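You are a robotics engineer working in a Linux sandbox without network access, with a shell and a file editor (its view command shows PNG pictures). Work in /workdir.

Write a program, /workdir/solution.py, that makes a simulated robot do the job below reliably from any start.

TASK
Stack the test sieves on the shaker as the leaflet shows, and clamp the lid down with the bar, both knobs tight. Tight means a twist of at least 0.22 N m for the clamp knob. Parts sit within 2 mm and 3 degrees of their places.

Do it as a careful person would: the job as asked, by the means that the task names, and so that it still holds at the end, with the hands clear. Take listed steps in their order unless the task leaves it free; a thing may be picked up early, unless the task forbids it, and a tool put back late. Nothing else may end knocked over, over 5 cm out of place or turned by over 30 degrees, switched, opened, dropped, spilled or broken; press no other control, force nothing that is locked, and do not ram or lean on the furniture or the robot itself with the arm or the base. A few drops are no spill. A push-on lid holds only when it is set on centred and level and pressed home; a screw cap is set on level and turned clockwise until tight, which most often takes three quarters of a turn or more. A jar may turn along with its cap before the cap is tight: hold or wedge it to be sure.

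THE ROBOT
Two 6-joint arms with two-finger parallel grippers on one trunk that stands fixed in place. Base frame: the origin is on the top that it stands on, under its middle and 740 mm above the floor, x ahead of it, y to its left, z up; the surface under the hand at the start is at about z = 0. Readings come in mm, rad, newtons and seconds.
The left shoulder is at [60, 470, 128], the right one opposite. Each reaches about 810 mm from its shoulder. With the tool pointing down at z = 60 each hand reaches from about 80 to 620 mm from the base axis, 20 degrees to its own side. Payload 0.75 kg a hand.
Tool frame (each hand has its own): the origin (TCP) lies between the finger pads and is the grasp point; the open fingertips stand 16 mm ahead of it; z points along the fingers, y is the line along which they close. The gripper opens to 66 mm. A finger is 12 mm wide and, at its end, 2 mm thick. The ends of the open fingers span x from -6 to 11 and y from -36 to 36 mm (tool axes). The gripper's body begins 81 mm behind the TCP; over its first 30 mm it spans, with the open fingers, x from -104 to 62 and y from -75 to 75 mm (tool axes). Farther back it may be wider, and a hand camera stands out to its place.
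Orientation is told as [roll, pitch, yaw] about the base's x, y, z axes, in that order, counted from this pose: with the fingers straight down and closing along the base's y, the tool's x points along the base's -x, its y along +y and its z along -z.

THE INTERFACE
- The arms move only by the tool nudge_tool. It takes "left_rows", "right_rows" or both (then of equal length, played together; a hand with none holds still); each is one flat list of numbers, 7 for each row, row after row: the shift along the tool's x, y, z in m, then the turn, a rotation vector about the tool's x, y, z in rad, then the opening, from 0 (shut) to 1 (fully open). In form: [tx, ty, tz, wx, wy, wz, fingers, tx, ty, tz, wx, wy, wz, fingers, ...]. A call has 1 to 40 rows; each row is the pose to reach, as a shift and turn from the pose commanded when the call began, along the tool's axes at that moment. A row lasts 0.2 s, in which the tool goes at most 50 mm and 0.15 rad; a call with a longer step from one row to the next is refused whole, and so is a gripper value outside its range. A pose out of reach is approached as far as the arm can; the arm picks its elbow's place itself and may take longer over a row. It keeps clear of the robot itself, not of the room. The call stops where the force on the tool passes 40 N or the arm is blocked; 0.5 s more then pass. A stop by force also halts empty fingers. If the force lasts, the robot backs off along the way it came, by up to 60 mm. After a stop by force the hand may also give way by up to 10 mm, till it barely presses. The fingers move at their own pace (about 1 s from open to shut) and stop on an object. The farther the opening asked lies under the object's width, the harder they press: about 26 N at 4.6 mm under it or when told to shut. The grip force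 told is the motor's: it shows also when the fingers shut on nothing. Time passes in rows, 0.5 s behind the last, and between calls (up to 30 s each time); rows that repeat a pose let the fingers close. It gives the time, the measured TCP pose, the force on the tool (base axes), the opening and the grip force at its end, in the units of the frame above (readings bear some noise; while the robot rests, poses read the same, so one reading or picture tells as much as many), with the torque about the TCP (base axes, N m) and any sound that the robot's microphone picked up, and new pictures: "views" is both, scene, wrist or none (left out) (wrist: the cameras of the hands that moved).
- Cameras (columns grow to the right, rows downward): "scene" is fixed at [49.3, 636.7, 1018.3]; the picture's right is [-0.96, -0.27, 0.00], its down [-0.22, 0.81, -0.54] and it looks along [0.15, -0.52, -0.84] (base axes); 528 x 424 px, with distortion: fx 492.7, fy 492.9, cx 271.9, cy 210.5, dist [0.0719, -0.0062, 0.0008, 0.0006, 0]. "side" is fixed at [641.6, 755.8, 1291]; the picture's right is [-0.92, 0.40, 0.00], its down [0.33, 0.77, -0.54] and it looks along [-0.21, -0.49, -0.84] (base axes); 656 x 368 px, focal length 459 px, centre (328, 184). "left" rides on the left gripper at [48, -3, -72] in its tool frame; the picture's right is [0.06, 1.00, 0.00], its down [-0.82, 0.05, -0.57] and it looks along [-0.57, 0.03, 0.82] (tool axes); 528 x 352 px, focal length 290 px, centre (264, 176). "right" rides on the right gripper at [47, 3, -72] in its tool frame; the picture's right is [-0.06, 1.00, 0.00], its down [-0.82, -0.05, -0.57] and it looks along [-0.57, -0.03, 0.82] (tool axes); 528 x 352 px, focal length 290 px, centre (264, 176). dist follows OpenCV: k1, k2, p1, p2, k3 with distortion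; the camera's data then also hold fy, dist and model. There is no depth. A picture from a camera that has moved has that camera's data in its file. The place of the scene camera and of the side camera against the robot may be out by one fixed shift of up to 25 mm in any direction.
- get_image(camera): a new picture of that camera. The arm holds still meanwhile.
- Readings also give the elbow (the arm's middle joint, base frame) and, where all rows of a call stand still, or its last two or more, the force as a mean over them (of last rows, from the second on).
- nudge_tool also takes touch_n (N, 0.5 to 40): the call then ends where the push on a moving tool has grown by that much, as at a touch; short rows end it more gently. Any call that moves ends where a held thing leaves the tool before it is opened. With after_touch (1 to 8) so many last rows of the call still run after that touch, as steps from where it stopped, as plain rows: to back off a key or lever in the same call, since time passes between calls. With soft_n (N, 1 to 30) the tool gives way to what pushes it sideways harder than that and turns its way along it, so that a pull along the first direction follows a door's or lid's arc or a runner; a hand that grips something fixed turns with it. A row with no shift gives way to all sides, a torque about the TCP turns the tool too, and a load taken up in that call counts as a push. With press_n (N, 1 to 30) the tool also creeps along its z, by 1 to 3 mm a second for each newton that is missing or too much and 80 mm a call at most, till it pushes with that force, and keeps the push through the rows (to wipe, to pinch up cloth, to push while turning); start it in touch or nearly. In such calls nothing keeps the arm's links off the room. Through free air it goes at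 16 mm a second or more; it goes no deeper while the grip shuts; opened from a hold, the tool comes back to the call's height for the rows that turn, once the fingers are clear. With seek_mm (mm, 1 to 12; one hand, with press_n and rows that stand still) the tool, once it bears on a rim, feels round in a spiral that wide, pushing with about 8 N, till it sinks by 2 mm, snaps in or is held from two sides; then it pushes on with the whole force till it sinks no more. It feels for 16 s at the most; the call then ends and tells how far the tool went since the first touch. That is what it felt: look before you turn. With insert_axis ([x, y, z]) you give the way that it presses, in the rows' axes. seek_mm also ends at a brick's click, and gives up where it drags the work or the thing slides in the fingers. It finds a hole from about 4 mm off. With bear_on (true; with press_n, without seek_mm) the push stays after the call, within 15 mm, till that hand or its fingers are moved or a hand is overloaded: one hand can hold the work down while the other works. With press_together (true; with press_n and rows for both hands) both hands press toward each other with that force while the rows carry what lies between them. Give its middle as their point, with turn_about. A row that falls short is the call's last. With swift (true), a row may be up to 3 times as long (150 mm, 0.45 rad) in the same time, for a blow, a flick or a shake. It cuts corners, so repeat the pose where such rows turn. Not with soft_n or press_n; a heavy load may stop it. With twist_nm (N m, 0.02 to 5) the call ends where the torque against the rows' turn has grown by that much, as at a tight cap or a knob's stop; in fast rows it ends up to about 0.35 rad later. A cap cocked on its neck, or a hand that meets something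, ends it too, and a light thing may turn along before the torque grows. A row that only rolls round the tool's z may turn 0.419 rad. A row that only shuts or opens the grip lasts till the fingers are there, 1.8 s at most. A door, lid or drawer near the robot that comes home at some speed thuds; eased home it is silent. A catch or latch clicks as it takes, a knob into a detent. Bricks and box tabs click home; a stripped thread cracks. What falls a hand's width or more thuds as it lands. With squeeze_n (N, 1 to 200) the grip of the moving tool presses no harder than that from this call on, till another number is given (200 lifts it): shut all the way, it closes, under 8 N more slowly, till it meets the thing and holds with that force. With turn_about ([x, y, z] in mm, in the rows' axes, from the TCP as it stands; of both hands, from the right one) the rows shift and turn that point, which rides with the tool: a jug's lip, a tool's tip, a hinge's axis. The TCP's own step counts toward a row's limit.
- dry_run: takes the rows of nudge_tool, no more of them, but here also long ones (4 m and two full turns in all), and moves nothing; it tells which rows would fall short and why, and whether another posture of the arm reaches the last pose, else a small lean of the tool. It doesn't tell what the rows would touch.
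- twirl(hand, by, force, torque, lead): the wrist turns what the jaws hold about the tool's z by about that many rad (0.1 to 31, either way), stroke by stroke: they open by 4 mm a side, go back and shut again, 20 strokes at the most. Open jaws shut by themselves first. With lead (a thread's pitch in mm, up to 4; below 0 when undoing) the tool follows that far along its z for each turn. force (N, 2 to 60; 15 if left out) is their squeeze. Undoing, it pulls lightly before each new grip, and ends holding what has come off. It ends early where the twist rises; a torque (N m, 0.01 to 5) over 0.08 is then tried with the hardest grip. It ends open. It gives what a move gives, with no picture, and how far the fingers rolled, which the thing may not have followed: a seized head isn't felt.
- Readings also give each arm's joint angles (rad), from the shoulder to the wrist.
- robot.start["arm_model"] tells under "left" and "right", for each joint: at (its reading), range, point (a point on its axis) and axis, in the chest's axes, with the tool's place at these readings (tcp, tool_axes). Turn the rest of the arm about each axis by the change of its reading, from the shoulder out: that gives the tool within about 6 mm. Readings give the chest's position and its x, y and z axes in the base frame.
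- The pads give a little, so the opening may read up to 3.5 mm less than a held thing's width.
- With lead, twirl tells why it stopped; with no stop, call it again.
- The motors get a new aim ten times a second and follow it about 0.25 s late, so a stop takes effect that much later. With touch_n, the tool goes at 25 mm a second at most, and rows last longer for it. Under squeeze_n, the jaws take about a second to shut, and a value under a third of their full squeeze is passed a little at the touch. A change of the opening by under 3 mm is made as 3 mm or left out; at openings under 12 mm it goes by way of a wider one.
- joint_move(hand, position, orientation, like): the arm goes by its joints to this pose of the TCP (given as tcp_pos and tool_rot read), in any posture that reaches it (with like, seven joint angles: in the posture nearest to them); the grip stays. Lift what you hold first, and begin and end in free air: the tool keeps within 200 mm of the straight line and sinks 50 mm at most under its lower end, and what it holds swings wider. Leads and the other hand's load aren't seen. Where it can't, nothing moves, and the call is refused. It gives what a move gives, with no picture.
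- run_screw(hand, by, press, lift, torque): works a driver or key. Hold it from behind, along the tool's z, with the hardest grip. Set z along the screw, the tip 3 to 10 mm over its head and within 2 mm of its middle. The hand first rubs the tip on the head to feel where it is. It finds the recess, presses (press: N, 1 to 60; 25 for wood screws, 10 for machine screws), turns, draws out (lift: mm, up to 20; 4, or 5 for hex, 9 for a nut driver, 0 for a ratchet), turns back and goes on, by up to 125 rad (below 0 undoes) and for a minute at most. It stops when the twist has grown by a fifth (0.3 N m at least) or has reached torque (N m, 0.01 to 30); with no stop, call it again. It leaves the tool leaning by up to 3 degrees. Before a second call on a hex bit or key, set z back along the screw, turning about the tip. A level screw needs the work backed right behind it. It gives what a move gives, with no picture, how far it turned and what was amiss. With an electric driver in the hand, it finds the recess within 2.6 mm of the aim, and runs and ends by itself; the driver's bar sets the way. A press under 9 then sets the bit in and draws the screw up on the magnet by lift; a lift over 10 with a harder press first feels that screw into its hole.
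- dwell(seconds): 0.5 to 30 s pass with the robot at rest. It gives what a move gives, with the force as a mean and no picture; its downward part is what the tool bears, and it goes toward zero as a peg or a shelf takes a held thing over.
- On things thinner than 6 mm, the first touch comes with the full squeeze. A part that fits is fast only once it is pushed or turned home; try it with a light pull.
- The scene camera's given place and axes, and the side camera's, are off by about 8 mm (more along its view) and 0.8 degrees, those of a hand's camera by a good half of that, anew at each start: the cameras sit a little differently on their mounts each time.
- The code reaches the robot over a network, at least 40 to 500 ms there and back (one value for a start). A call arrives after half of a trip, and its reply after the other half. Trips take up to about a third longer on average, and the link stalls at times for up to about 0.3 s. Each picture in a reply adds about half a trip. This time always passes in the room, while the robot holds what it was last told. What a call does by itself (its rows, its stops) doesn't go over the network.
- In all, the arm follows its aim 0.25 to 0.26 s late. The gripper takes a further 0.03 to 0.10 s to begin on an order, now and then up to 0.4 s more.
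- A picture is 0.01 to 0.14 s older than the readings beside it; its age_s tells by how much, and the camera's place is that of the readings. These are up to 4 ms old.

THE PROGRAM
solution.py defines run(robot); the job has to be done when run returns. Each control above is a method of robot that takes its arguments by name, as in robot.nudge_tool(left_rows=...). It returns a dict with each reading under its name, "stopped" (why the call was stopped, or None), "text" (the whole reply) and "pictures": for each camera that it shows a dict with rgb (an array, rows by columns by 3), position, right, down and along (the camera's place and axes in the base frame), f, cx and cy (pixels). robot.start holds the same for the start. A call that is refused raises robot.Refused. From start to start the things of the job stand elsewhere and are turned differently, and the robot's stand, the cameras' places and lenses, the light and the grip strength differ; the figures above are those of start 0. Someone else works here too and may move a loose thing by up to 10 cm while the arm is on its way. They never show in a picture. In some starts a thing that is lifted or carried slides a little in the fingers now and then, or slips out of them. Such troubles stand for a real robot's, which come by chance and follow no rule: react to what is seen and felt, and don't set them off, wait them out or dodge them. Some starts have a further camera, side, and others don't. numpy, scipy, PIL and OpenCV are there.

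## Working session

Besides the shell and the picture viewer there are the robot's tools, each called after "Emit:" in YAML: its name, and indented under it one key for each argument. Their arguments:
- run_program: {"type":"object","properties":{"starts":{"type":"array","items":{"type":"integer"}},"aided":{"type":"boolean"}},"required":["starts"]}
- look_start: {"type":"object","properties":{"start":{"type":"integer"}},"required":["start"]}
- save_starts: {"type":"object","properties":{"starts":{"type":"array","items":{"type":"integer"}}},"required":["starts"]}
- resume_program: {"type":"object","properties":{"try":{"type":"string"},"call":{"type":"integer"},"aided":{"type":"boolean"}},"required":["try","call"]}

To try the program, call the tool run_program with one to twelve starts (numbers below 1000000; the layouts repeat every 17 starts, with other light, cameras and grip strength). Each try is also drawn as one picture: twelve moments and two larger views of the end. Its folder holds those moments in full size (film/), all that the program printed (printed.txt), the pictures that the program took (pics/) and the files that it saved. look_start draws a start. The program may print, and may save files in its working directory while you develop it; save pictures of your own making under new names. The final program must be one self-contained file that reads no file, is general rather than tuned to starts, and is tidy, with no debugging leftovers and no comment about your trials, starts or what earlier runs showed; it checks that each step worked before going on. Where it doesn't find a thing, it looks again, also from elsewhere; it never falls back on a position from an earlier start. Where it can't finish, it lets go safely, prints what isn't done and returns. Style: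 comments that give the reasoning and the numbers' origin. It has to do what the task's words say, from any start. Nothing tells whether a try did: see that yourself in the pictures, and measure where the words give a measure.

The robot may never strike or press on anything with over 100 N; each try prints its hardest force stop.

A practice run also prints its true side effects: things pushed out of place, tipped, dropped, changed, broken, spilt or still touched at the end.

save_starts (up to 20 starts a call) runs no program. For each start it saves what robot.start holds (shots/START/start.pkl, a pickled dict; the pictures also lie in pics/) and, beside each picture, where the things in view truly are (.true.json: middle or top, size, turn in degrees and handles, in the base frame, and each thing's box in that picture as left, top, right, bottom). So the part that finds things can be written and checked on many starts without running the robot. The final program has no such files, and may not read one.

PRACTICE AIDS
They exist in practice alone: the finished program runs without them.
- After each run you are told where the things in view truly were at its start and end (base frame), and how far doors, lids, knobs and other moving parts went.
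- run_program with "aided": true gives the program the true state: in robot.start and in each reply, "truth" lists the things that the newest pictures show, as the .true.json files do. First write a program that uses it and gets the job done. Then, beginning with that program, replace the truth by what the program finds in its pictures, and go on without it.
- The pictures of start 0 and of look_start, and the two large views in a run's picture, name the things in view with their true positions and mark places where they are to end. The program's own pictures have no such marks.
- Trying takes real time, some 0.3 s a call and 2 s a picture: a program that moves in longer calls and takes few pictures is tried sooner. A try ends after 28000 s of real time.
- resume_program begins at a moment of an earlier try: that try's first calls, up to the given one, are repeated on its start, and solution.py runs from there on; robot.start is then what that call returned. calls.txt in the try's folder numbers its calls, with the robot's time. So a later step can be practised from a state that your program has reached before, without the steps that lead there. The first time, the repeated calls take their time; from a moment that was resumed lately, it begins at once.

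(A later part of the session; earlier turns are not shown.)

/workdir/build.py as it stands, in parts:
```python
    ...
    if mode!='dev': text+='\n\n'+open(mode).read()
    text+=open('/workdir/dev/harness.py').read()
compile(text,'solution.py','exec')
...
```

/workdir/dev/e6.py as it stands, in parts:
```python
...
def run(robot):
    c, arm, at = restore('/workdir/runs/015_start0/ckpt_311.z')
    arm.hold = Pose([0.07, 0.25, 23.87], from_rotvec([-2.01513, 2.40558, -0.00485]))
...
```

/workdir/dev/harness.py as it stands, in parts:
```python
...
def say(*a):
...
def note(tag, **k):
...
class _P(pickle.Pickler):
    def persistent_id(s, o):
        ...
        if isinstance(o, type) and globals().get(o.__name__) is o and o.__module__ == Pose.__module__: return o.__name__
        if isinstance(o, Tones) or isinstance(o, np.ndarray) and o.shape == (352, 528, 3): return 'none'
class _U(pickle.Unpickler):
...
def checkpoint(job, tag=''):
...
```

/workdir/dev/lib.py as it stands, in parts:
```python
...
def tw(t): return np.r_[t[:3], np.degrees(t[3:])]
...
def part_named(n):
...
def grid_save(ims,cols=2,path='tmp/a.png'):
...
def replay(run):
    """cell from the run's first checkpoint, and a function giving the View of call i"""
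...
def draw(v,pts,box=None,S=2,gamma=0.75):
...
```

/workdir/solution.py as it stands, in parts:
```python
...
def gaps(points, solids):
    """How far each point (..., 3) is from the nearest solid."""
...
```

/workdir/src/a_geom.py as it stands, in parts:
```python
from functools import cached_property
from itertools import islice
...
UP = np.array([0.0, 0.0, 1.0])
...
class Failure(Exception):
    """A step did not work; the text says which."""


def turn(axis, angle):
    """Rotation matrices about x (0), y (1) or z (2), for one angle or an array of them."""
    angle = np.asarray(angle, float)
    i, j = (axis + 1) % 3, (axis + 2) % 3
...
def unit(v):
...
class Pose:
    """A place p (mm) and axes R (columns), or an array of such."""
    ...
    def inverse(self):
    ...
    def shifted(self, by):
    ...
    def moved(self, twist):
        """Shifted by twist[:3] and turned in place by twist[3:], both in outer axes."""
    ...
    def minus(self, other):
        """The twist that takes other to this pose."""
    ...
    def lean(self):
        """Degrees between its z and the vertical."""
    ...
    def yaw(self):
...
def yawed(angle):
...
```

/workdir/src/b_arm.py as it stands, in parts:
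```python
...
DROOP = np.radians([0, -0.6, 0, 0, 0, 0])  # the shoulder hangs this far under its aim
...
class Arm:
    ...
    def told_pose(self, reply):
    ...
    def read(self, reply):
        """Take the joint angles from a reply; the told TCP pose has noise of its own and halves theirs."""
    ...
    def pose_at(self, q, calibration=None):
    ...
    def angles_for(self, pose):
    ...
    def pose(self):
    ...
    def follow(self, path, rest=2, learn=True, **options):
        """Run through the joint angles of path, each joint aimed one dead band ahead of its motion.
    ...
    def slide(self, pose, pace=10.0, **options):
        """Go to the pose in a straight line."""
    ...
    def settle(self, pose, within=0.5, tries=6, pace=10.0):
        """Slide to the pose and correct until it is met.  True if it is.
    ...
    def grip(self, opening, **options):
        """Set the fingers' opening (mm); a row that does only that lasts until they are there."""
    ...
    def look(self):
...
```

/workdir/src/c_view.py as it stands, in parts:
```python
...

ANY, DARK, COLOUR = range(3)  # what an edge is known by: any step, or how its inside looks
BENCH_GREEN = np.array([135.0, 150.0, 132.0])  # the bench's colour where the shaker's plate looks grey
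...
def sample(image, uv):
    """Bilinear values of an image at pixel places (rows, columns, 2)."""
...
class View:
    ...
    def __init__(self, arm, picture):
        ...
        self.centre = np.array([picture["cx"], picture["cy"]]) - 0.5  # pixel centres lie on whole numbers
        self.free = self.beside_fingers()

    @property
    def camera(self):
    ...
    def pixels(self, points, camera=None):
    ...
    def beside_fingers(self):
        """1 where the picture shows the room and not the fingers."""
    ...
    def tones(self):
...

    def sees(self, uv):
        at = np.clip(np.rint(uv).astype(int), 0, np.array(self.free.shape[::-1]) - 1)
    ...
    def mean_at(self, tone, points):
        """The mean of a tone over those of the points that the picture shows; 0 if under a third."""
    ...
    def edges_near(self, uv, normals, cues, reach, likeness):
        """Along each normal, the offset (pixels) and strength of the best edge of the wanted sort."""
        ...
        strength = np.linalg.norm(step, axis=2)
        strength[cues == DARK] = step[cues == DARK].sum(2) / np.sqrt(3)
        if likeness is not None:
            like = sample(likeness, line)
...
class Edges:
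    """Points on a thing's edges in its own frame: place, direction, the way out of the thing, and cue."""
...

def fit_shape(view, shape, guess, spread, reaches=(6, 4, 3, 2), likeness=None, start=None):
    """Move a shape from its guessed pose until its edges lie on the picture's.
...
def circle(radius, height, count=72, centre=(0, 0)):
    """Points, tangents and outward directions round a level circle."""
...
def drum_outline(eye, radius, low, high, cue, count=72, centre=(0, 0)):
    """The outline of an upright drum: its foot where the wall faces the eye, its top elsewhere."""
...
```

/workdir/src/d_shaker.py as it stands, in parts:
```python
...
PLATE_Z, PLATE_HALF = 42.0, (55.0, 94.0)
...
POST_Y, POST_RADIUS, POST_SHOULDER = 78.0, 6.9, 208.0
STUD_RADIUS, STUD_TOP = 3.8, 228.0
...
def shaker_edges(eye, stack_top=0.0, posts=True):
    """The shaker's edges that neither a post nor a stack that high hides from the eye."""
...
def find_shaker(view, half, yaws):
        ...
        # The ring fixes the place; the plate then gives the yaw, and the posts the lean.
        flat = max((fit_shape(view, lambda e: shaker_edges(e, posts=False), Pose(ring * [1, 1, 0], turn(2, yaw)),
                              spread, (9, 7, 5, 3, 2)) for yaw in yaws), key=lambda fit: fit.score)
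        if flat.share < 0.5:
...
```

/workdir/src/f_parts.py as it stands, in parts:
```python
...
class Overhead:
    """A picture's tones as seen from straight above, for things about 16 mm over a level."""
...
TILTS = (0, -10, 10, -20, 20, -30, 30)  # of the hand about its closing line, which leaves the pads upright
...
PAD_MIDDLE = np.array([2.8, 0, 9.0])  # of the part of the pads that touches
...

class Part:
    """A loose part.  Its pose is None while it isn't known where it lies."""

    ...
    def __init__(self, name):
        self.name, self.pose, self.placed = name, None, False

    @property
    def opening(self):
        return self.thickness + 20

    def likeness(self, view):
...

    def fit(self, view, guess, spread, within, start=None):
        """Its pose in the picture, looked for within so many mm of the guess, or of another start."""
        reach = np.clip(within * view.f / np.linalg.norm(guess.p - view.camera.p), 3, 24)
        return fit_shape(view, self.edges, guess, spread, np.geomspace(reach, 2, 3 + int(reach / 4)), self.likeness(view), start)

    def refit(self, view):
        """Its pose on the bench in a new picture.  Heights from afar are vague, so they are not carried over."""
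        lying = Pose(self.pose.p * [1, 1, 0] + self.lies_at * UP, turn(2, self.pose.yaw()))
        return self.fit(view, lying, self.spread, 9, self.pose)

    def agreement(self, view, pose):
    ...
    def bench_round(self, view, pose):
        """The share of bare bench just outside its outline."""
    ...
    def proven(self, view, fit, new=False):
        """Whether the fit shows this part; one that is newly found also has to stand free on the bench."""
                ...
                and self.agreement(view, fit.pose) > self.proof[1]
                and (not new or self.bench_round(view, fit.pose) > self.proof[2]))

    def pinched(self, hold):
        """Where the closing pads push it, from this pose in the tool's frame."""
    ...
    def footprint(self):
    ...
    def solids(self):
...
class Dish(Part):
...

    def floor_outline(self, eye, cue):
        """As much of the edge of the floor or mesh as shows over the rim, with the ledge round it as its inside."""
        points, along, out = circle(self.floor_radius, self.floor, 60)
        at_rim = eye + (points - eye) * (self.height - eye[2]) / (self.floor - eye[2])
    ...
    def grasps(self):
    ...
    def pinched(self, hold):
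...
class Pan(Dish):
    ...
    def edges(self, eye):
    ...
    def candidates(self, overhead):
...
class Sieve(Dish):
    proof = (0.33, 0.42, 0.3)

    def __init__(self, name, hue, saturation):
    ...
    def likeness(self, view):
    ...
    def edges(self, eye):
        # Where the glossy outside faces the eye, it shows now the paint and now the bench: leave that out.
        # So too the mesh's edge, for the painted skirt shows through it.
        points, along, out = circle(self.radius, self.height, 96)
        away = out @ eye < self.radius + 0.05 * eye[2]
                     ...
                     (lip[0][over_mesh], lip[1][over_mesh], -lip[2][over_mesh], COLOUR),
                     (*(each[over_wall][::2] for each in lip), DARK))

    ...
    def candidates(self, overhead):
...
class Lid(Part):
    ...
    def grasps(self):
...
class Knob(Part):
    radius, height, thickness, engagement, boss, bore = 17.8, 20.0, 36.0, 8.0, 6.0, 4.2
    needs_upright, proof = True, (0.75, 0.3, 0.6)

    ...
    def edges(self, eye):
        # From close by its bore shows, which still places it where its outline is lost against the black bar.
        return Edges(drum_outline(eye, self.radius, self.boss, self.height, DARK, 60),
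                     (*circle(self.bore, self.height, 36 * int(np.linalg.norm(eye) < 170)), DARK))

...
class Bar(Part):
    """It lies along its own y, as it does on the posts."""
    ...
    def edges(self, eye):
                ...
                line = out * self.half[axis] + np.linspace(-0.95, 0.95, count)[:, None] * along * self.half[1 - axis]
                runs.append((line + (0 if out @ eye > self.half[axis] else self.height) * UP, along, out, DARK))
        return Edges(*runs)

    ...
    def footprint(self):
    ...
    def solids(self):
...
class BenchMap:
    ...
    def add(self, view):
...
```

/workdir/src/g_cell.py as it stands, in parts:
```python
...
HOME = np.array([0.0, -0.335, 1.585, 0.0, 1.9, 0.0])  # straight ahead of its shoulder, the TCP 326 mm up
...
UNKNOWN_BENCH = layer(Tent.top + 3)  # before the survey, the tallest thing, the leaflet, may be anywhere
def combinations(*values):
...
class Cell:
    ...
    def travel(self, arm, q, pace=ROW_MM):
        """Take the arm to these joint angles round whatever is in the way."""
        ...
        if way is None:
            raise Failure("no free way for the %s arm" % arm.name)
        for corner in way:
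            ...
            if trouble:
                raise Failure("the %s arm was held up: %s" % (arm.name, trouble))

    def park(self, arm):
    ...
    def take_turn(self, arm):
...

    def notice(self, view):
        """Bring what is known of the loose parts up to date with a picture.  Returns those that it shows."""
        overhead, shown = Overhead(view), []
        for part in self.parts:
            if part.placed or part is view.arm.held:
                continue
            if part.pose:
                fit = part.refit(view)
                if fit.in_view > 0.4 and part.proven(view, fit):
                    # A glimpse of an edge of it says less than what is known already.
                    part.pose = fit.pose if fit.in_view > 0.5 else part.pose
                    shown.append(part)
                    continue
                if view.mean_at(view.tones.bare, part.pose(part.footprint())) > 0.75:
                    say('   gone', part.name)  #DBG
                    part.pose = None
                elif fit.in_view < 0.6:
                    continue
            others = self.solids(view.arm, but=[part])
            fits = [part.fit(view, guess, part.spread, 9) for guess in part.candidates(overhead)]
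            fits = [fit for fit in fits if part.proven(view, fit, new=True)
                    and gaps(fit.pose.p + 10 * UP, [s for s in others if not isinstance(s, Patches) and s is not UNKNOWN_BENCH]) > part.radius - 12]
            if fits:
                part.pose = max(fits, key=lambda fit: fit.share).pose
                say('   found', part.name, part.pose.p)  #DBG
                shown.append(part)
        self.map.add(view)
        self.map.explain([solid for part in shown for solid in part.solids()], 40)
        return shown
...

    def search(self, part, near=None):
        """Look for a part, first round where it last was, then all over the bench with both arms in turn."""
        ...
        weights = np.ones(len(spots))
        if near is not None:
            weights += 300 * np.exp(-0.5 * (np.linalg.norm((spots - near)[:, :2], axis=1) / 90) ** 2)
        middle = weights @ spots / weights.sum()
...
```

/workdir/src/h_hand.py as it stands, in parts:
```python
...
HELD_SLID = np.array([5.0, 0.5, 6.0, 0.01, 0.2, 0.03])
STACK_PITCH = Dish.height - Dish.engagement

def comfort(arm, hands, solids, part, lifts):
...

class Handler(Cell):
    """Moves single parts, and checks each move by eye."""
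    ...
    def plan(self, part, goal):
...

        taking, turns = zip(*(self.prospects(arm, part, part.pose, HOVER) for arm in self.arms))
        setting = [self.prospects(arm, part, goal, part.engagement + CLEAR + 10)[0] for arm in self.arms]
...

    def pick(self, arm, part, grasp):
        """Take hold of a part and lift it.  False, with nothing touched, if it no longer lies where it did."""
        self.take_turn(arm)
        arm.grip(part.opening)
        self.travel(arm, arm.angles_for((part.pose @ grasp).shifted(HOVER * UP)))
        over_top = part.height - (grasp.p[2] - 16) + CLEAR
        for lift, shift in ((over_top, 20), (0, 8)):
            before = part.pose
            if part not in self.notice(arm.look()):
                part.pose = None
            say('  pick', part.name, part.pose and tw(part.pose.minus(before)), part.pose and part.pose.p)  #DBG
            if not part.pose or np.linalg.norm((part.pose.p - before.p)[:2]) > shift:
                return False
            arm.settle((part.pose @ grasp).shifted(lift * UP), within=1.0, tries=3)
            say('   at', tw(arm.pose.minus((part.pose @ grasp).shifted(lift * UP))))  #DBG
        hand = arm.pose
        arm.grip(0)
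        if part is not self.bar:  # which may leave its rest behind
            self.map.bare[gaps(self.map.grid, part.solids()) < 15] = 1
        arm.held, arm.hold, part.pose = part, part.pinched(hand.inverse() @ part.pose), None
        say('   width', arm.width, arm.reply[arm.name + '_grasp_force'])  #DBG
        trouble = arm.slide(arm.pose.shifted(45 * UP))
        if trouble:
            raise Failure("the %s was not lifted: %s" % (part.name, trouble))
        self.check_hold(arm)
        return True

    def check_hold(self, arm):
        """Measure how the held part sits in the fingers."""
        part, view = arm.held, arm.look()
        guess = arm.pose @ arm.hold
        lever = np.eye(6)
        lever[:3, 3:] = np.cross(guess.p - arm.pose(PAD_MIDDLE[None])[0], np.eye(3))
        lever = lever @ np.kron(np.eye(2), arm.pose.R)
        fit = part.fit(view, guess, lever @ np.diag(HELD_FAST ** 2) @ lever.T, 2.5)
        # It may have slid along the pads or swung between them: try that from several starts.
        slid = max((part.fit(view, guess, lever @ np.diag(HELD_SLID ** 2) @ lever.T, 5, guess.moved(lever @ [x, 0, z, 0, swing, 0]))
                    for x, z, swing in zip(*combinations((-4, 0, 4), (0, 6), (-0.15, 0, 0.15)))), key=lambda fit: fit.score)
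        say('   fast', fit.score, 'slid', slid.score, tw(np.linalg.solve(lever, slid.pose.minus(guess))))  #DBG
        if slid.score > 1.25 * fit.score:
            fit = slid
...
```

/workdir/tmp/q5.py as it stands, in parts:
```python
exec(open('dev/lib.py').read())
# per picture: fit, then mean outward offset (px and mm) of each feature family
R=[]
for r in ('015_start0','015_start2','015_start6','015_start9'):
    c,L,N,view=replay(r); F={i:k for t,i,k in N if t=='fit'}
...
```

```bash
cd /workdir && cat > tmp/q6.py <<'EOF'
exec(open('dev/lib.py').read())
c,L,N,view=replay('015_start2'); ims=[]; b=Bar('bar')
print(c.bar.pose.p,c.bar.pose.yaw())
for i in (283,285):
    v=view(i); flat=Pose([17.4,-387.6,0],turn(2,c.bar.pose.yaw()))
    f=b.fit(v,flat,[15,15,.5,.003,.003,.1],9); g=b.fit(v,f.pose,b.spread,3); h=b.fit(v,flat.shifted(7*UP),b.spread,9,c.bar.pose)
    for x in (f,g,h): print(i,tw(x.pose.minus(flat)),x.score,x.share)
    ims.append(draw(v,f.pose(b.edges(f.pose.inverse()(v.camera.p[None])[0]).points),(180,0,180,352),2.5,0.6))
    print(v.camera.p-flat.p, v.arm.pose.p)
grid_save(ims)
EOF
python tmp/q6.py
```

```text
[  19.09 -387.52    2.62] 0.3068301845175862
283 [-0.2  -0.91  0.06 -0.    0.    0.07] 94.87047087061231 1.0
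283 [-0.22 -0.93  0.16 -0.09  0.07  0.06] 95.63503873482487 1.0
283 [ 0.01 -0.06  6.47 -5.3  -1.01  0.57] 74.67913073725839 0.83
[  1.24  -2.79 180.13] [  18.08 -379.24   87.27]
285 [-0.39 -0.28 -0.28 -0.02 -0.01  0.06] 69.23152564297331 0.9873417721518988
285 [-0.39 -0.29 -0.63 -0.45 -0.14  0.09] 70.61656066629075 1.0
285 [ 0.65  0.03  8.76  1.15  0.36 -0.12] 62.305737592727795 0.9722222222222222
[ -3.06   8.61 139.96] [  15.52 -379.03   46.44]
```

View /workdir/tmp/a.png

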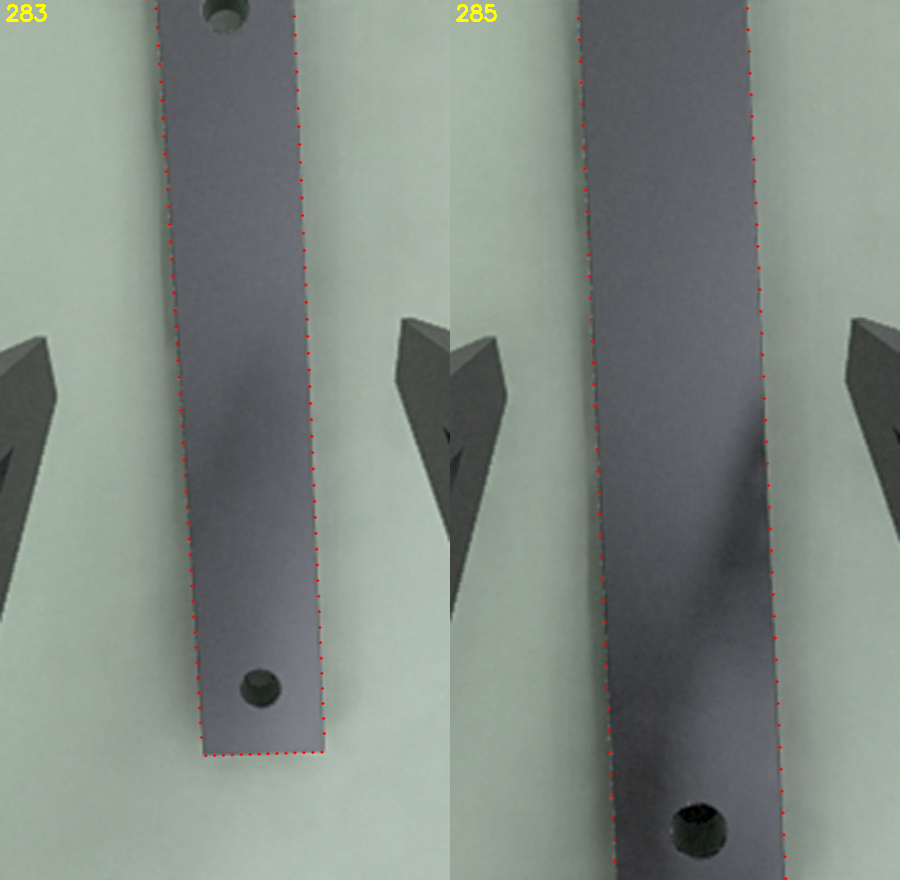

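```bash
cd /workdir && cat >> tmp/q6.py <<'EOF'
v=view(285); print(v.image[60,222:240].mean(1).round()); print(v.image[60,295:310].mean(1).round())
guess=flat.shifted(7*UP)
for reaches in ([19.],[19,13.],[19,13,9],[19,13,9,6],[19,13,9,6,4,3,2]):
    x=fit_shape(v,b.edges,guess,b.spread,reaches,None,flat); print(reaches,tw(x.pose.minus(flat)),x.score)
EOF
python tmp/q6.py | tail -7
```

```text
[95. 93. 91. 88. 85. 80. 74. 63. 55. 54. 54. 52. 43. 43. 46. 46. 45. 46.]
[ 58.  58.  58.  59.  59.  65.  78.  90.  93.  95.  96.  97.  97.  99. 100.]
[19.0] [-0.01 -0.    3.2  -1.46 -0.47  0.21] 36.878964675345856
[19, 13.0] [ 0.16 -0.37  3.72 -1.14 -0.36  0.18] 36.703875930245
[19, 13, 9] [ 0.03 -0.47  2.31 -2.19 -0.7   0.31] 40.10542390273235
[19, 13, 9, 6] [ 0.05 -1.27  0.44 -1.47 -0.47  0.21] 54.698050187649606
[19, 13, 9, 6, 4, 3, 2] [-0.31 -0.55 -0.57 -0.49 -0.17  0.09] 70.7417240863079
```

```bash
cd /workdir && cat > tmp/q7.py <<'EOF'
exec(open('dev/lib.py').read())
# radial residuals (mm) of the crease and the ledge's edge, on well-fitted close pictures
res={}
for r in ('015_start0','015_start2','015_start6'):
    c,L,N,view=replay(r)
    for t,i,k in N:
        if t!='fit' or 'sieve' not in k['part']: continue
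        v=view(i); part=part_named(k['part']); P=Pose(*k['pose']); f=part.fit(v,P,[2,2,2,.01,.01,1e-3],2)
        if f.in_view<.45 or f.share<.85: continue
        P=f.pose; eye=P.inverse()(v.camera.p[None])[0]; row=[]
        for name,rad,z,cue in (('crease',38.1,8,DARK),('ledge',34.5,8,COLOUR)):
            p,al,out=circle(rad,z,90); at=eye+(p-eye)*(27-eye[2])/(z-eye[2]); s=np.hypot(*at[:,:2].T)<35
            uv=v.pixels(P(p)); nr=unit(v.pixels(P(p+.1*al))-uv)[:,::-1]*[1,-1]; sc=(nr*(v.pixels(P(p-.1*out))-uv)).sum(1)*10; nr*=np.sign(sc)[:,None]
            s&=v.sees(uv); off,st=v.edges_near(uv[s],nr[s],np.full(s.sum(),cue),4,part.likeness(v)); ok=st>4.3
            mm=-(off/abs(sc[s]))[ok]; row+=[ok.mean(),np.median(mm) if ok.sum()>3 else np.nan,np.median(abs(mm-np.median(mm))) if ok.sum()>3 else np.nan]
        res.setdefault((k['part'][:6],k['kind']),[]).append(row)
for k,x in sorted(res.items()): print(k,len(x),np.nanmean(x,0))
EOF
python tmp/q7.py 2>/dev/null
```

```text
('blue s', 'hold') 4 [ 0.35  0.37  0.15  0.95 -0.49  0.26]
('blue s', 'inspect') 2 [ 0.09 -0.12  0.47  0.98 -0.69  0.31]
('green ', 'hold') 4 [ 0.57  0.59  0.23  0.7  -0.51  0.3 ]
('green ', 'inspect') 2 [ 0.3   0.06  0.11  0.86 -0.49  0.22]
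('orange', 'hold') 2 [ 0.82  0.24  0.42  0.64 -0.44  0.31]
('orange', 'inspect') 2 [ 0.56 -0.21  0.24  0.75 -0.6   0.16]
('purple', 'hold') 4 [ 0.49  0.17  0.17  0.87 -0.23  0.31]
('purple', 'inspect') 3 [ 0.19 -0.23  0.14  0.88 -0.61  0.25]
('red si', 'hold') 4 [ 0.69  0.22  0.41  0.76 -0.14  0.29]
('red si', 'inspect') 2 [ 0.49 -0.33  0.17  0.83 -0.44  0.39]
('yellow', 'hold') 4 [ 0.72  0.09  0.37  0.96 -0.58  0.38]
('yellow', 'inspect') 3 [ 0.31 -0.19  0.11  0.99 -0.7   0.3 ]
```

```bash
cd /workdir && grep -E '^\[(83|85|93|95)\] +pan' runs/015_start9/say.txt | sed 's/  */ /g'; python - <<'EOF'
p='/workdir/src/c_view.py'; s=open(p).read()
s=s.replace("ANY, DARK, COLOUR = range(3)  # what an edge is known by: any step, or how its inside looks",
"""# What an edge is known by: any step; a darker inside; the same, if that isn't just shaded bench; or the inside's paint.
ANY, DARK, BLACK, COLOUR = range(4)""")
s=s.replace('''        strength[cues == DARK] = step[cues == DARK].sum(2) / np.sqrt(3)
''','''        darker = (cues == DARK) | (cues == BLACK)
        strength[darker] = step[darker].sum(2) / np.sqrt(3)
        if (cues == BLACK).any():
            strength[cues == BLACK] *= 1 - 0.95 * sample(self.tones.bare, line[cues == BLACK, :-6])
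''')
open(p,'w').write(s)
p='/workdir/src/f_parts.py'; s=open(p).read()
s=s.replace('''        return Edges(drum_outline(eye, self.radius, self.boss, self.height, DARK, 60),
                     (*circle(self.bore, self.height, 36 * int(np.linalg.norm(eye) < 170)), DARK))''','''        return Edges(drum_outline(eye, self.radius, self.boss, self.height, BLACK, 60),
                     (*circle(self.bore, self.height, 36 * close_by(eye)), ANY))''')
s=s.replace('''                runs.append((line + (0 if out @ eye > self.half[axis] else self.height) * UP, along, out, DARK))
        return Edges(*runs)''','''                runs.append((line + (0 if out @ eye > self.half[axis] else self.height) * UP, along, out, BLACK))
        holes = [(*circle(self.hole, self.height, 16 * close_by(eye), (0, y)), ANY) for y in (-POST_Y, POST_Y)]
        return Edges(*runs, *holes)''')
s=s.replace('''class Part:
    """A loose''','''def close_by(eye):
    """1 if the eye is near enough to a part for its small features to show (a pixel under 0.6 mm), else 0."""
    return int(np.linalg.norm(eye) < 175)


class Part:
    """A loose''')
s=s.replace('''    def floor_outline(self, eye, cue):
        """As much of the edge of the floor or mesh as shows over the rim, with the ledge round it as its inside."""
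        points, along, out = circle(self.floor_radius, self.floor, 60)''','''    def floor_outline(self, eye, cue, count=60):
        """As much of the edge of the floor or mesh as shows over the rim, with the ledge round it as its inside."""
        points, along, out = circle(self.floor_radius, self.floor, count)''')
s=s.replace('''    proof = (0.33, 0.42, 0.3)
''','''    floor_radius = 34.0  # the painted skirt shows through the mesh, which makes the ledge look wider
    proof = (0.33, 0.42, 0.3)
''')
s=s.replace('''        # So too the mesh's edge, for the painted skirt shows through it.
''','')
s=s.replace('''                     (*(each[over_wall][::2] for each in lip), DARK))''','''                     (*(each[over_wall][::2] for each in lip), DARK), self.floor_outline(eye, COLOUR, 72 * close_by(eye)))''')
open(p,'w').write(s)
EOF
cat > tmp/q8.py <<'EOF'
exec(open('dev/lib.py').read())
for r,B in (('015_start6',None),('015_start9',None),('015_start2',None)):
    c,L,N,view=replay(r); F={i:k for t,i,k in N if t=='fit' and k['kind']=='hold'}; first={}
    for i,k in F.items():
        v=view(i); a=v.arm; part=part_named(k['part']); guess=Pose(*k['guess'])
        if k['part'] in first: guess=a.pose@first[k['part']]
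        else: first[k['part']]=a.pose.inverse()@guess
        if r=='015_start2' and k['part'] not in('pan','red sieve','lid'): continue
        lever = np.eye(6); lever[:3, 3:] = np.cross(guess.p - a.pose(PAD_MIDDLE[None])[0], np.eye(3)); lever = lever @ np.kron(np.eye(2), a.pose.R)
        fit = part.fit(v, guess, lever @ np.diag(HELD_FAST ** 2) @ lever.T, 2.5)
        slid = max((part.fit(v, guess, lever @ np.diag(HELD_SLID ** 2) @ lever.T, 5, guess.moved(lever @ [x, 0, z, 0, swing, 0])) for x, z, swing in zip(*combinations((-4, 0, 4), (0, 6), (-0.15, 0, 0.15)))), key=lambda fit: fit.score)
        print(r[4:],i,k['part'][:4],*[x for f in (fit,slid) for x in (round(f.score),round(f.share,2),tw(np.linalg.solve(lever,f.pose.minus(guess))).round(1))])
EOF
python tmp/q8.py | sed 's/  */ /g; s/\[ /[/g; s/ \]/]/g'
```

```text
[83] pan [-216.72 -249.91 -0.83] lean 0.15 share 0.93 iv 0.71 ag 1.0 br 1.0 
[85] pan [-216.31 -249.9 -2.65] lean 0.12 share 0.56 iv 0.7 ag 0.99 br 1.0 
[85] pan [-223.89 -246.05 -4.09] lean 0.21 share 0.32 iv 0.62 ag 0.6 br 0.97 new
[93] pan [-217.07 -249.53 -0.58] lean 0.12 share 0.94 iv 0.71 ag 1.0 br 1.0 
[95] pan [-216.7 -249.77 -0.24] lean 0.14 share 0.88 iv 0.7 ag 0.98 br 1.0 
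start6 101 pan 37 0.81 [-0.3 -0.1 0.1 0.1 -0.1 -0.5] 39 0.87 [-1.3 -0.2 0.7 0.3 -0. 0.7]
start6 108 pan 32 0.8 [-0.2 -0.1 0.5 -0.1 0.2 -0.6] 35 0.8 [-0.8 -0.1 0.8 0. 0.1 0.]
start6 128 purp 23 0.62 [0.1 -0.2 -0.5 0.3 0. 0.7] 24 0.59 [0.3 0. -1.2 0.1 0.4 0.3]
start6 132 purp 34 0.76 [0.1 -0.1 -0.5 0.2 -0.2 0.5] 35 0.82 [0.5 -0.2 -0.6 0.1 -0.7 0.3]
start6 151 yell 82 0.78 [-0.3 0.3 0.1 -0.3 -0.1 -0.1] 86 0.85 [-1. 0.4 0.5 -0.4 -0.3 -1.2]
start6 157 yell 78 0.73 [-0.2 0.1 -0.3 -0.4 0. -0.3] 82 0.78 [-0.3 0.1 -0.5 -0.2 -0.1 -0.6]
start6 179 blue 32 0.73 [-0.1 -0.1 0.1 0.1 0. -0.1] 33 0.76 [-0.1 0. -1.1 0. 0. 0.1]
start6 183 blue 24 0.65 [-0.1 -0.2 -0.6 0.3 0.1 0.2] 25 0.58 [-0.7 -0.1 -0.7 0.2 0.6 0.7]
start9 99 pan 49 0.95 [-0.3 0.3 -0.7 -0.4 -0.9 0.2] 50 0.97 [-0.9 0.3 -0.8 -0.3 -1.3 -0.7]
start9 103 pan 36 0.73 [-0.2 0.4 -0.7 -0.3 0.9 0.] 41 0.78 [-1.6 0. -0.5 -0.4 2.4 -1.2]
start2 97 pan 80 0.88 [-0.4 0.1 0.2 -0.1 0.2 0.7] 81 0.8 [-0.7 0.4 0.5 0.1 -0. 0.2]
start2 103 pan 72 0.72 [-0.2 0.6 0.8 0.4 0.4 1.1] 53 0.56 [-0.8 -0.9 -0.2 -0. 1.7 0.1]
start2 201 red 65 0.65 [-0.4 0.4 -0.6 -0.5 0. 0.1] 64 0.67 [-1.7 0.5 0.1 -0.6 -0. -1.8]
start2 206 red 69 0.75 [-0.3 0.4 -0.9 -0.6 -0.2 -0.1] 72 0.79 [-1.6 0.4 -0.6 -0.6 -0.4 -2.]
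start2 269 lid 66 0.97 [0.7 0.5 -0.2 -0.1 -0.1 -0.3] 72 0.95 [0.4 0.5 0.4 -0. 0.4 -0.1]
start2 273 lid 67 1.0 [0.6 0.6 -0.1 -0.1 -0.1 -0.3] 68 1.0 [0.6 0.5 -0.2 -0.1 -0.2 -0.5]
```

```bash
cd /workdir && python - <<'EOF'
def sub(p,a,b):
    s=open(p).read(); assert s.count(a)==1,(p,a,s.count(a)); open(p,'w').write(s.replace(a,b))
sub('src/a_geom.py','''    """A step did not work; the text says which."""
''','''    """A step did not work; the text says which."""


class Setback(Failure):
    """A failure after which it is worth beginning the step anew."""
''')
sub('src/b_arm.py','''            if trouble:
                self.lose_aim()
                return trouble
        return None

    def lose_aim(self):
        """After a stop, the controller aims at about where the arm is."""
        self.aim, self.droop = self.q.copy(), DROOP.copy()
''','''            if trouble:  # after a stop, the controller aims at about where the arm is
                self.aim, self.droop = self.q.copy(), DROOP.copy()
            if self.held and not self.opening and ("left the tool" in str(trouble) or not self.grips(self.held)):
                part, self.held = self.held, None
                part.lose((self.pose @ self.hold).p, askew=True)
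                raise Setback("the %s slipped out of the fingers" % part.name)
            if trouble:
                return trouble
        return None

    def grips(self, part):
        """Whether the shut fingers stand as far apart as the part is thick, give or take what the pads yield."""
        return max(0.7, part.thickness - 6) < self.width < part.thickness + 4
''')
sub('src/f_parts.py','''        self.name, self.pose, self.placed = name, None, False
''','''        self.name, self.pose, self.placed = name, None, False
        self.last_seen, self.askew = None, False  # askew: it has fallen or is cocked, and may lie anyhow

    def lose(self, place, askew=False):
        self.pose, self.last_seen, self.askew = None, place, askew or self.askew
''')
sub('src/f_parts.py','''    def fit(self, view, guess, spread, within, start=None):
        """Its pose in the picture, looked for within so many mm of the guess, or of another start."""
        reach = np.clip(within * view.f / np.linalg.norm(guess.p - view.camera.p), 3, 24)
        return fit_shape(view, self.edges, guess, spread, np.geomspace(reach, 2, 3 + int(reach / 4)), self.likeness(view), start)

    def refit(self, view):
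        """Its pose on the bench in a new picture.  Heights from afar are vague, so they are not carried over."""
        lying = Pose(self.pose.p * [1, 1, 0] + self.lies_at * UP, turn(2, self.pose.yaw()))
        return self.fit(view, lying, self.spread, 9, self.pose)
''','''    def fit(self, view, guess, spread, within, starts=(None,)):
        """Its best pose in the picture, looked for within so many mm of the guess, or of each of other starts."""
        reach = np.clip(within * view.f / np.linalg.norm(guess.p - view.camera.p), 3, 24)
        reaches, likeness = np.geomspace(reach, 2, 3 + int(reach / 4)), self.likeness(view)
        return best_of(fit_shape(view, self.edges, guess, spread, reaches, likeness, start) for start in starts)

    def fit_askew(self, view, guess, tilt):
        """Its pose about a guess, where it may be off its level, and tipped any way by about tilt (rad)."""
        spread = np.r_[self.spread[:2], 40 * tilt, tilt, tilt, self.spread[5]]
        tipped = [guess.moved(np.r_[tilt * (20 * out + 30 * UP), tilt * along]) for _, along, out in zip(*circle(1, 0, 6))]
        return best_of(self.fit(view, guess, spread, within, [guess] + tipped) for within in (2.5, 6))

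    def refit(self, view):
        """Its pose in a new picture.  Heights from afar are vague, so on the bench they are not carried over."""
        if self.askew:
            return self.fit_askew(view, self.pose, 0.1)
        lying = Pose(self.pose.p * [1, 1, 0] + self.lies_at * UP, turn(2, self.pose.yaw()))
        starts = [self.pose] + [lying.shifted(by * UP) for by in {-self.lies_at, self.lies_at}]
        return best_of(self.fit(view, lying, self.spread, within, starts) for within in (3, 9))

    def fits_in(self, view, levels):
        """Its poses wherever the picture shows something like it: on the bench or, if it fell, at any of the levels."""
        if self.askew:
            return [self.fit_askew(view, guess, 0.2) for level in levels for guess in self.candidates(view.overhead(level))]
        return [self.fit(view, guess, self.spread, 9) for guess in self.candidates(view.overhead(0))]
''')
sub('src/f_parts.py','''    radius, height, thickness, engagement, boss, bore = 17.8, 20.0, 36.0, 8.0, 6.0, 4.2
''','''    radius, height, thickness, engagement, boss, bore = 17.8, 20.0, 36.0, 1.0, 6.0, 4.2
''')
sub('src/f_parts.py','''                and (not new or self.bench_round(view, fit.pose) > self.proof[2]))''','''                and (not new or self.askew or self.bench_round(view, fit.pose) > self.proof[2]))''')
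sub('src/c_view.py','''def fit_shape(view''','''def best_of(fits):
    return max(fits, key=lambda fit: fit.score)


def fit_shape(view''')
sub('src/c_view.py','''    def sees(self, uv):''','''    def overhead(self, level):
        if level not in self.overheads:
            self.overheads[level] = Overhead(self, level)
        return self.overheads[level]

    def sees(self, uv):''')
sub('src/c_view.py','''        self.free = self.beside_fingers()
''','''        self.free, self.overheads = self.beside_fingers(), {}
''')
sub('src/d_shaker.py','''        flat = max((fit_shape(view, lambda e: shaker_edges(e, posts=False), Pose(ring * [1, 1, 0], turn(2, yaw)),
                              spread, (9, 7, 5, 3, 2)) for yaw in yaws), key=lambda fit: fit.score)''','''        flat = best_of(fit_shape(view, lambda e: shaker_edges(e, posts=False), Pose(ring * [1, 1, 0], turn(2, yaw)),
                                 spread, (9, 7, 5, 3, 2)) for yaw in yaws)''')
s=open('src/g_cell.py').read()
a=s.index('    def notice(self, view):'); b=s.index('        self.map.add(view)')
s=s[:a]+'''    def notice(self, view):
        """Bring what is known of the loose parts up to date with a picture.  Returns those that it shows."""
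        shown = []
        for part in self.parts:
            if part.placed or part is view.arm.held:
                continue
            if part.pose:
                fit = part.refit(view)
                if part.proven(view, fit):
                    # A glimpse of an edge of it says less than what is known already.
                    part.pose = fit.pose if fit.in_view > 0.5 else part.pose
                    shown.append(part)
                    continue
                if view.mean_at(view.tones.bare, part.pose(part.footprint())) > 0.75:
                    say('   gone', part.name)  #DBG
                    part.lose(part.pose.p)
                elif fit.in_view < 0.6:
                    continue
            others = [solid for solid in self.solids(view.arm, but=[part])
                      if not isinstance(solid, Patches) and solid is not UNKNOWN_BENCH]
            # A fallen part may lie on the shaker, on the stack or against another part, but not inside them.
            fits = [fit for fit in part.fits_in(view, {0, PLATE_Z, self.stack_top}) if part.proven(view, fit, new=True)
                    and gaps(fit.pose(np.array([[0, 0, 12]])), others) > (0 if part.askew else part.radius - 12)]
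            if fits:
                part.pose = max(fits, key=lambda fit: fit.share).pose
                say('   found', part.name, part.pose.p, part.pose.lean())  #DBG
                shown.append(part)
'''+s[b:]
s=s.replace('''    def search(self, part, near=None):''','''    def search(self, part):''').replace('''        if near is not None:
            weights += 300 * np.exp(-0.5 * (np.linalg.norm((spots - near)[:, :2], axis=1) / 90) ** 2)''','''        if part.last_seen is not None:
            weights += 300 * np.exp(-0.5 * (np.linalg.norm((spots - part.last_seen)[:, :2], axis=1) / 90) ** 2)''')
s=s.replace('''            raise Failure("no free way for the %s arm" % arm.name)''','''            raise Setback("no free way for the %s arm" % arm.name)''').replace('''raise Failure("the %s arm was held up''','''raise Setback("the %s arm was held up''')
open('src/g_cell.py','w').write(s)

s=open('src/h_hand.py').read()
s=s.replace("self.prospects(arm, part, part.pose, HOVER) for arm","self.prospects(arm, part, part.pose, hover_over(part)) for arm")
s=s.replace('''class Handler(Cell):''','''def hover_over(part):
    """How far over its grasp the hand waits for a look; up on the stack there is no reach to spare for that."""
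    return HOVER if part.pose.p[2] < STACK_LOW else 25.0


class Handler(Cell):''').replace('''STACK_PITCH = ''','''STACK_LOW = 100.0
STACK_PITCH = ''')
a=s.index('    def pick(self')
s=s[:a]+'''    def pick(self, arm, part, grasp):
        """Take hold of a part and lift it, unless it no longer lies where it did."""
        self.take_turn(arm)
        arm.grip(part.opening)
        hover = hover_over(part)
        self.travel(arm, arm.angles_for((part.pose @ grasp).shifted(hover * UP)))
        over_top = part.height - (grasp.p[2] - 16) + CLEAR
        for lift, shift in ((min(over_top, hover), 20), (0, 8)):
            before = part.pose
            if part not in self.notice(arm.look()):
                part.lose(before.p)
            say('  pick', part.name, part.pose and tw(part.pose.minus(before)), part.pose and part.pose.p)  #DBG
            if not part.pose or np.linalg.norm((part.pose.p - before.p)[:2]) > shift:
                raise Setback("the %s is not where it was" % part.name)
            hand = part.pose @ grasp.shifted(lift * UP)
            arm.settle(hand, within=1.0, tries=3)
            say('   at', tw(arm.pose.minus(hand)))  #DBG
        lying, hand = part.pose, arm.pose
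        arm.grip(0)
        say('   width', arm.width, arm.reply[arm.name + '_grasp_force'])  #DBG
        if not arm.grips(part):
            arm.grip(part.opening)
            arm.slide(hand.shifted(hover * UP))
            part.lose(lying.p, askew=True)
            raise Setback("the fingers missed the %s" % part.name)
        if part is not self.bar and not part.askew:  # the bar may leave its rest behind
            self.map.bare[gaps(self.map.grid, part.solids()) < 15] = 1
        arm.held, arm.hold, part.pose = part, part.pinched(hand.inverse() @ lying), None
        arm.slide(arm.pose.shifted(min(45, hover) * UP))
        self.check_hold(arm)

    def check_hold(self, arm):
        """Measure how the held part sits in the fingers."""
        part, view = arm.held, arm.look()
        guess = arm.pose @ arm.hold
        lever = np.eye(6)
        lever[:3, 3:] = np.cross(guess.p - arm.pose(PAD_MIDDLE[None])[0], np.eye(3))
        lever = lever @ np.kron(np.eye(2), arm.pose.R)
        fit = part.fit(view, guess, lever @ np.diag(HELD_FAST ** 2) @ lever.T, 2.5)
        # It may have slid along the pads or swung between them: try that from several starts.
        starts = [guess.moved(lever @ [x, 0, z, 0, swing, 0])
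                  for x, z, swing in zip(*combinations((-4, 0, 4), (0, 6), (-0.15, 0, 0.15)))]
        slid = part.fit(view, guess, lever @ np.diag(HELD_SLID ** 2) @ lever.T, 5, starts)
        scores = fit.score, slid.score  #DBG
        if slid.score > 1.2 * fit.score + 2:
            fit = slid
        say('  hold', 'SLID' * (fit is slid), np.round(scores), 'w', arm.width, tw(np.linalg.solve(lever, fit.pose.minus(guess))), 'share', fit.share)  #DBG
        note('fit', part=part.name, pose=(fit.pose.p, fit.pose.R), cam=(view.camera.p, view.camera.R), arm=arm.name, guess=(guess.p, guess.R), kind='hold')  #DBG
        if fit.share < 0.45:
            raise Setback("it isn't clear how the %s sits in the fingers" % part.name)
        arm.hold = arm.pose.inverse() @ fit.pose

    def best_turn(self, arm, goal):
        """The goal of the held part, turned as suits the arm best, and the comfort of that."""
        part = arm.held
        hands = goal @ yawed(part.turns) @ arm.hold.inverse()
        scores = comfort(arm, hands, self.beside(arm, part, goal), part, (0, part.engagement + CLEAR + 10))
        return goal @ yawed(part.turns[scores.argmax()]), scores.max()

    def bring(self, arm, goal):
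        """Carry the held part to just over a goal.  Returns the goal as turned for the arm."""
        place, score = self.best_turn(arm, goal)
        say('  bring', score, arm.angles_for(place @ arm.hold.inverse()))  #DBG
        if score < -2:
            raise Setback("the %s can't be set down as it is held" % arm.held.name)
        self.travel(arm, arm.angles_for(place.shifted((arm.held.engagement + CLEAR) * UP) @ arm.hold.inverse()))
        return place

    def lower(self, arm, place):
        """Line the held part up just clear of its place and let it down.  Returns by how many mm it stays too high."""
        hand = place @ arm.hold.inverse()
        arm.settle(hand.shifted((arm.held.engagement + 4) * UP), within=0.5)
        over = arm.pose.minus(hand)  #DBG
        # Aimed a little too deep, the soft joints let a taper draw the hand to the middle.
        arm.slide(hand.shifted(-1.5 * UP), pace=3, learn=False)
        say('   over', over[:3], 'down', tw(arm.pose.minus(hand)))  #DBG
        return arm.pose.p[2] - hand.p[2]

    def fit_on(self, arm, place):
        """Lower the held part until it goes into or over what it belongs on, feeling about if it lands on an edge."""
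        part = arm.held
        for aside in np.vstack([np.zeros((2, 3)), circle(1.5, 0, 4)[0]]):
            self.check_hold(arm)
            if self.lower(arm, place.shifted(aside)) < 0.75 * part.engagement:
                return
            arm.slide(arm.pose.shifted(CLEAR * UP), pace=4)
        raise Setback("the %s doesn't go on" % part.name)

    def set_on_stud(self, arm, place):
        """Stand the held knob on a stud's tip.  Over 2 mm off, it leans away when the grip eases; then try again."""
        knob, aside = arm.held, np.zeros(3)
        for _ in range(5):
            self.check_hold(arm)
            self.lower(arm, place.shifted(aside))
            arm.grip(knob.thickness + 5)
            view = arm.look()
            fit = knob.fit_askew(view, place, 0.08)
            top = (fit.pose(knob.height * UP[None])[0] - place.p) * [1, 1, 0]
            say('   eased', tw(fit.pose.minus(place)), 'top', top, 'share', fit.share)  #DBG
            note('fit', part=knob.name, pose=(fit.pose.p, fit.pose.R), cam=(view.camera.p, view.camera.R), arm=arm.name, guess=(place.p, place.R), kind='eased')  #DBG
            if fit.share > 0.45 and np.linalg.norm(top) < 2.2:
                return
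            arm.grip(0)
            arm.hold = knob.pinched(arm.pose.inverse() @ fit.pose)
            arm.slide(arm.pose.shifted(CLEAR * UP), pace=4)
            aside = 0.5 * aside - 1.5 * unit(top)
        raise Setback("the knob doesn't stand on its stud")

    def release(self, arm):
        """Open the fingers and raise them clear."""
        part, part.pose = arm.held, arm.pose @ arm.hold
        arm.grip(part.opening)
        arm.held = None
        # A stretched arm may not get all the way up.
        any(not arm.slide(arm.pose.shifted(lift * UP), pace=6) for lift in (42, 32, 24))

    def inspect(self, arm, part, place):
        """Look at a part that was just let go.  True if it sits in its place; else it is noted where it is."""
        view = arm.look()
        fit = part.fit_askew(view, place, 0.08)
        seated = part.fit(view, place, [1, 1, 0.7, 0.01, 0.01, part.spread[5]], 2.5)
        say('  inspect', part.name, tw(fit.pose.minus(place)), 'share', fit.share, 'scores', fit.score, seated.score)  #DBG
        if seated.score > 0.9 * fit.score:
            fit = seated
        note('fit', part=part.name, pose=(fit.pose.p, fit.pose.R), cam=(view.camera.p, view.camera.R), arm=arm.name, guess=(place.p, place.R), kind='inspect')  #DBG
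        off = fit.pose.p - place.p
        # Resting on the rim below, a dish is 4 mm too high and leans by 6 degrees or more.
        good = fit.share > 0.45 and np.hypot(*off[:2]) < 3 and abs(off[2]) < 2.2 and fit.pose.lean() < 3
        part.pose, part.askew = (place if good else fit.pose), not good
        if fit.share <= 0.45:
            part.lose(place.p)
        return good

    def put_aside(self, arm):
        """Set the held part down on the nearest bare bench, gently even if it hangs otherwise than thought."""
        part = arm.held
        spot = max(self.free_spots(part), default=None,
                   key=lambda spot: min(self.best_turn(arm, spot)[1], 5) - np.linalg.norm(spot.p - arm.pose.p) / 200)
        if spot is None:
            raise Failure("there is no room to put the %s down" % part.name)
        self.lower(arm, self.bring(arm, spot.shifted(3 * UP)))
        self.release(arm)
        part.lose(spot.p, askew=True)

    def mount(self, part, goal):
        """Bring a part to its goal, wherever it gets to on the way."""
        for _ in range(10):
            try:
                for arm in self.arms:
                    if arm.held:
                        self.put_aside(arm)
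                if not part.pose:
                    self.search(part)
                arm, grasp, target = self.plan(part, goal)
                self.pick(arm, part, grasp)
                place = self.bring(arm, target)
                if target is not goal:
                    self.check_hold(arm)
                    self.lower(arm, place)
                elif part in self.knobs:
                    self.set_on_stud(arm, place)
                else:
                    self.fit_on(arm, place)
                self.release(arm)
                if self.inspect(arm, part, place) and target is goal:
                    part.placed = True
                    return
            except Setback as setback:
                print("%s; trying again" % setback)
                say('SETBACK', setback)  #DBG
        raise Failure("the %s could not be put in its place" % part.name)
'''
open('src/h_hand.py','w').write(s)
open('src/i_job.py','w').write('''

# ---------------------------------------------------------------- the job

BAR_TOP = POST_SHOULDER + Bar.height
THREAD = 2 * np.pi * (STUD_TOP - BAR_TOP) / 1.25  # rad from the stud's tip down to the bar, at M8's pitch
STROKE_STEP = 0.125  # rad a row
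RUNNING_GRIP, RUNNING_TWIST = 10.0, 0.12  # N and N m: so light a grip slips before it can harm the thread
# N m.  The task asks for 0.22; the reading holds up to 0.08 of the wrist's own friction and 0.03 of noise.
# Round the flutes the pads begin to slip at 0.3 to 0.6, so the aim isn't always met.
TWIST_AIM, TWIST_LEAST = 0.42, 0.33


class Job(Handler):
    def stroke(self, knob):
        """The arm, and its joint angles along the longest clockwise turn that it can give a knob on its post.

        At the end of its reach the hand has to lean, and swings round the post as on a crank.
        """
        turns = np.arange(2 * np.pi, -2 * np.pi, -STROKE_STEP)
        choices = []
        for arm in self.arms:
            for tilt, grasp in zip(TILTS, knob.grasps()):
                hands = knob.pose @ yawed(turns) @ grasp
                q = arm.angles_for(hands)
                able = comfort(arm, hands, self.beside(arm, knob, knob.pose), knob, (0, 25)) > 0
                able &= np.abs(np.nan_to_num(q[:, 5])) < 2.7
                runs = np.split(np.arange(len(turns)), np.flatnonzero(~able | np.roll(~able, 1)))
                longest = max(runs, key=len)
                choices.append((len(longest) / (1 + abs(tilt) / 15), arm, q[longest]))
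        _, arm, path = max(choices, key=lambda choice: choice[0])
        say('STROKE', arm.name, len(path), 'tilt', arm.pose_at(path[0]).lean(), path[0], path[-1])  #DBG
        if len(path) < 5:
            raise Failure("neither arm can turn the knob")
        return arm, path

    def regrip(self, arm, knob, path, squeeze):
        """Open, go back to the stroke's beginning, and take hold of the knob again."""
        arm.grip(knob.opening)
        back = path[:np.abs(path - arm.q).sum(1).argmin()][::-1]
        if len(back):
            arm.follow(back)
        arm.settle(arm.pose_at(path[0]), within=0.8, tries=2)
        arm.grip(0, squeeze_n=squeeze)
        if not arm.grips(knob):
            raise Setback("the knob has left its stud")

    def tighten(self, arm, path):
        """Turn the held knob in short steps until the wrist bears the twist aimed at.  Returns the most it bore."""
        steps = np.vstack([np.linspace(a, b, 3, endpoint=False) for a, b in zip(path, path[1:])])
        twists = [0.0]
        for q in steps[1:40]:
            arm.follow([q], rest=1, learn=False)
            torque = self.robot.dwell(seconds=0.5)[arm.name + "_ft_torque"]
            # Only the part about the hand's own axis comes from a joint with little friction.
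            twists.append(-torque @ arm.told_pose(arm.reply).R[:, 2])
            held = np.convolve(twists, [0.5, 0.5], "valid").max()
            if held > TWIST_AIM or (len(twists) > 12 and held < RUNNING_TWIST):
                break
        say('   twists', np.round(twists, 2))  #DBG
        return held

    def screw_down(self, knob):
        """Run a knob down its stud and tighten it."""
        # The pads are long enough to stay at the height where the knob will end.
        knob.pose = Pose([*knob.pose.p[:2], BAR_TOP])
        arm, path = self.stroke(knob)
        self.take_turn(arm)
        arm.grip(knob.opening)
        middle = arm.pose_at(path[len(path) // 2])
        self.travel(arm, arm.angles_for(middle.shifted(25 * UP)))
        arm.settle(middle.shifted(24 * UP), within=1.5, tries=2)
        arm.slide(middle, pace=5)
        twist, turned = 0.0, 0.0
        try:
            while twist < TWIST_LEAST and turned < 2 * THREAD:
                self.regrip(arm, knob, path, RUNNING_GRIP)
                stopped = arm.follow(path[1:], learn=False, twist_nm=RUNNING_TWIST)
                turned += STROKE_STEP * len(path)
                say('   stroke', turned, stopped and stopped[:20], arm.width, (arm.pose.p - middle.p), arm.reply[arm.name + '_ft_torque'][2])  #DBG
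                if stopped or turned > THREAD + 8:
                    self.regrip(arm, knob, path, 200)
                    twist = self.tighten(arm, path)
        finally:
            arm.grip(knob.opening, squeeze_n=200)
            arm.slide(arm.pose.shifted(25 * UP), pace=6)
        if not self.inspect(arm, knob, knob.pose):
            raise Failure("a knob isn't down on the bar")
        if twist < TWIST_LEAST:
            raise Failure("a knob doesn't get tight")

    def clamp(self, knob, post):
        self.mount(knob, Pose([0, post, STUD_TOP]))
        checkpoint(self, 'knob on')  #DBG
        self.screw_down(knob)

    def steps(self):
        """The job as the leaflet gives it: what to do, and how."""
        yield "find the parts", self.survey
        for index, part in enumerate(self.dishes + [self.lid]):
            yield "set the %s on" % part.name, partial(self.mount, part, Pose([0, 0, PLATE_Z + index * STACK_PITCH]))
        yield "lay the bar over the lid", partial(self.mount, self.bar, Pose([0, 0, POST_SHOULDER]))
        for name, post in (("left", POST_Y), ("right", -POST_Y)):
            yield "screw the %s knob tight" % name, lambda post=post: self.clamp(self.next_knob(post), post)

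    def next_knob(self, post):
        """Of the loose knobs, the one that lies most to that post's side."""
        return max((knob for knob in self.knobs if not knob.placed), key=lambda knob: post * knob.pose.p[1] if knob.pose else 0)

    def withdraw(self):
        """Put down what is still held, and take both hands away."""
        for arm in sorted(self.arms, key=lambda arm: -np.abs(arm.q - HOME)[:5].max()):
            try:
                if arm.held:
                    self.put_aside(arm)
                self.park(arm)
            except Failure as failure:
                print(failure)


def run(robot):
    job = Job(robot)
    JOB.append(job)  #DBG
    to_do = list(job.steps())
    try:
        while to_do:
            to_do[0][1]()
            checkpoint(job, to_do[0][0].replace('find the parts', 'survey'))  #DBG
            to_do.pop(0)
    except Failure as failure:
        checkpoint(job, 'failure')  #DBG
        print("Stopped: %s.  Not done: %s." % (failure, "; ".join(what for what, _ in to_do)))
    else:
        print("The sieves are stacked and the lid is clamped.")
    finally:
        job.withdraw()
''')
sub('src/a_geom.py','import cached_property','import cached_property, partial')
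sub('dev/harness.py',"if isinstance(o, Tones) or","if isinstance(o, (Tones, Overhead)) or")
EOF
./build.py dev && python -m pyflakes solution.py 2>/dev/null | head
```

```text
dev 1939 lines
```

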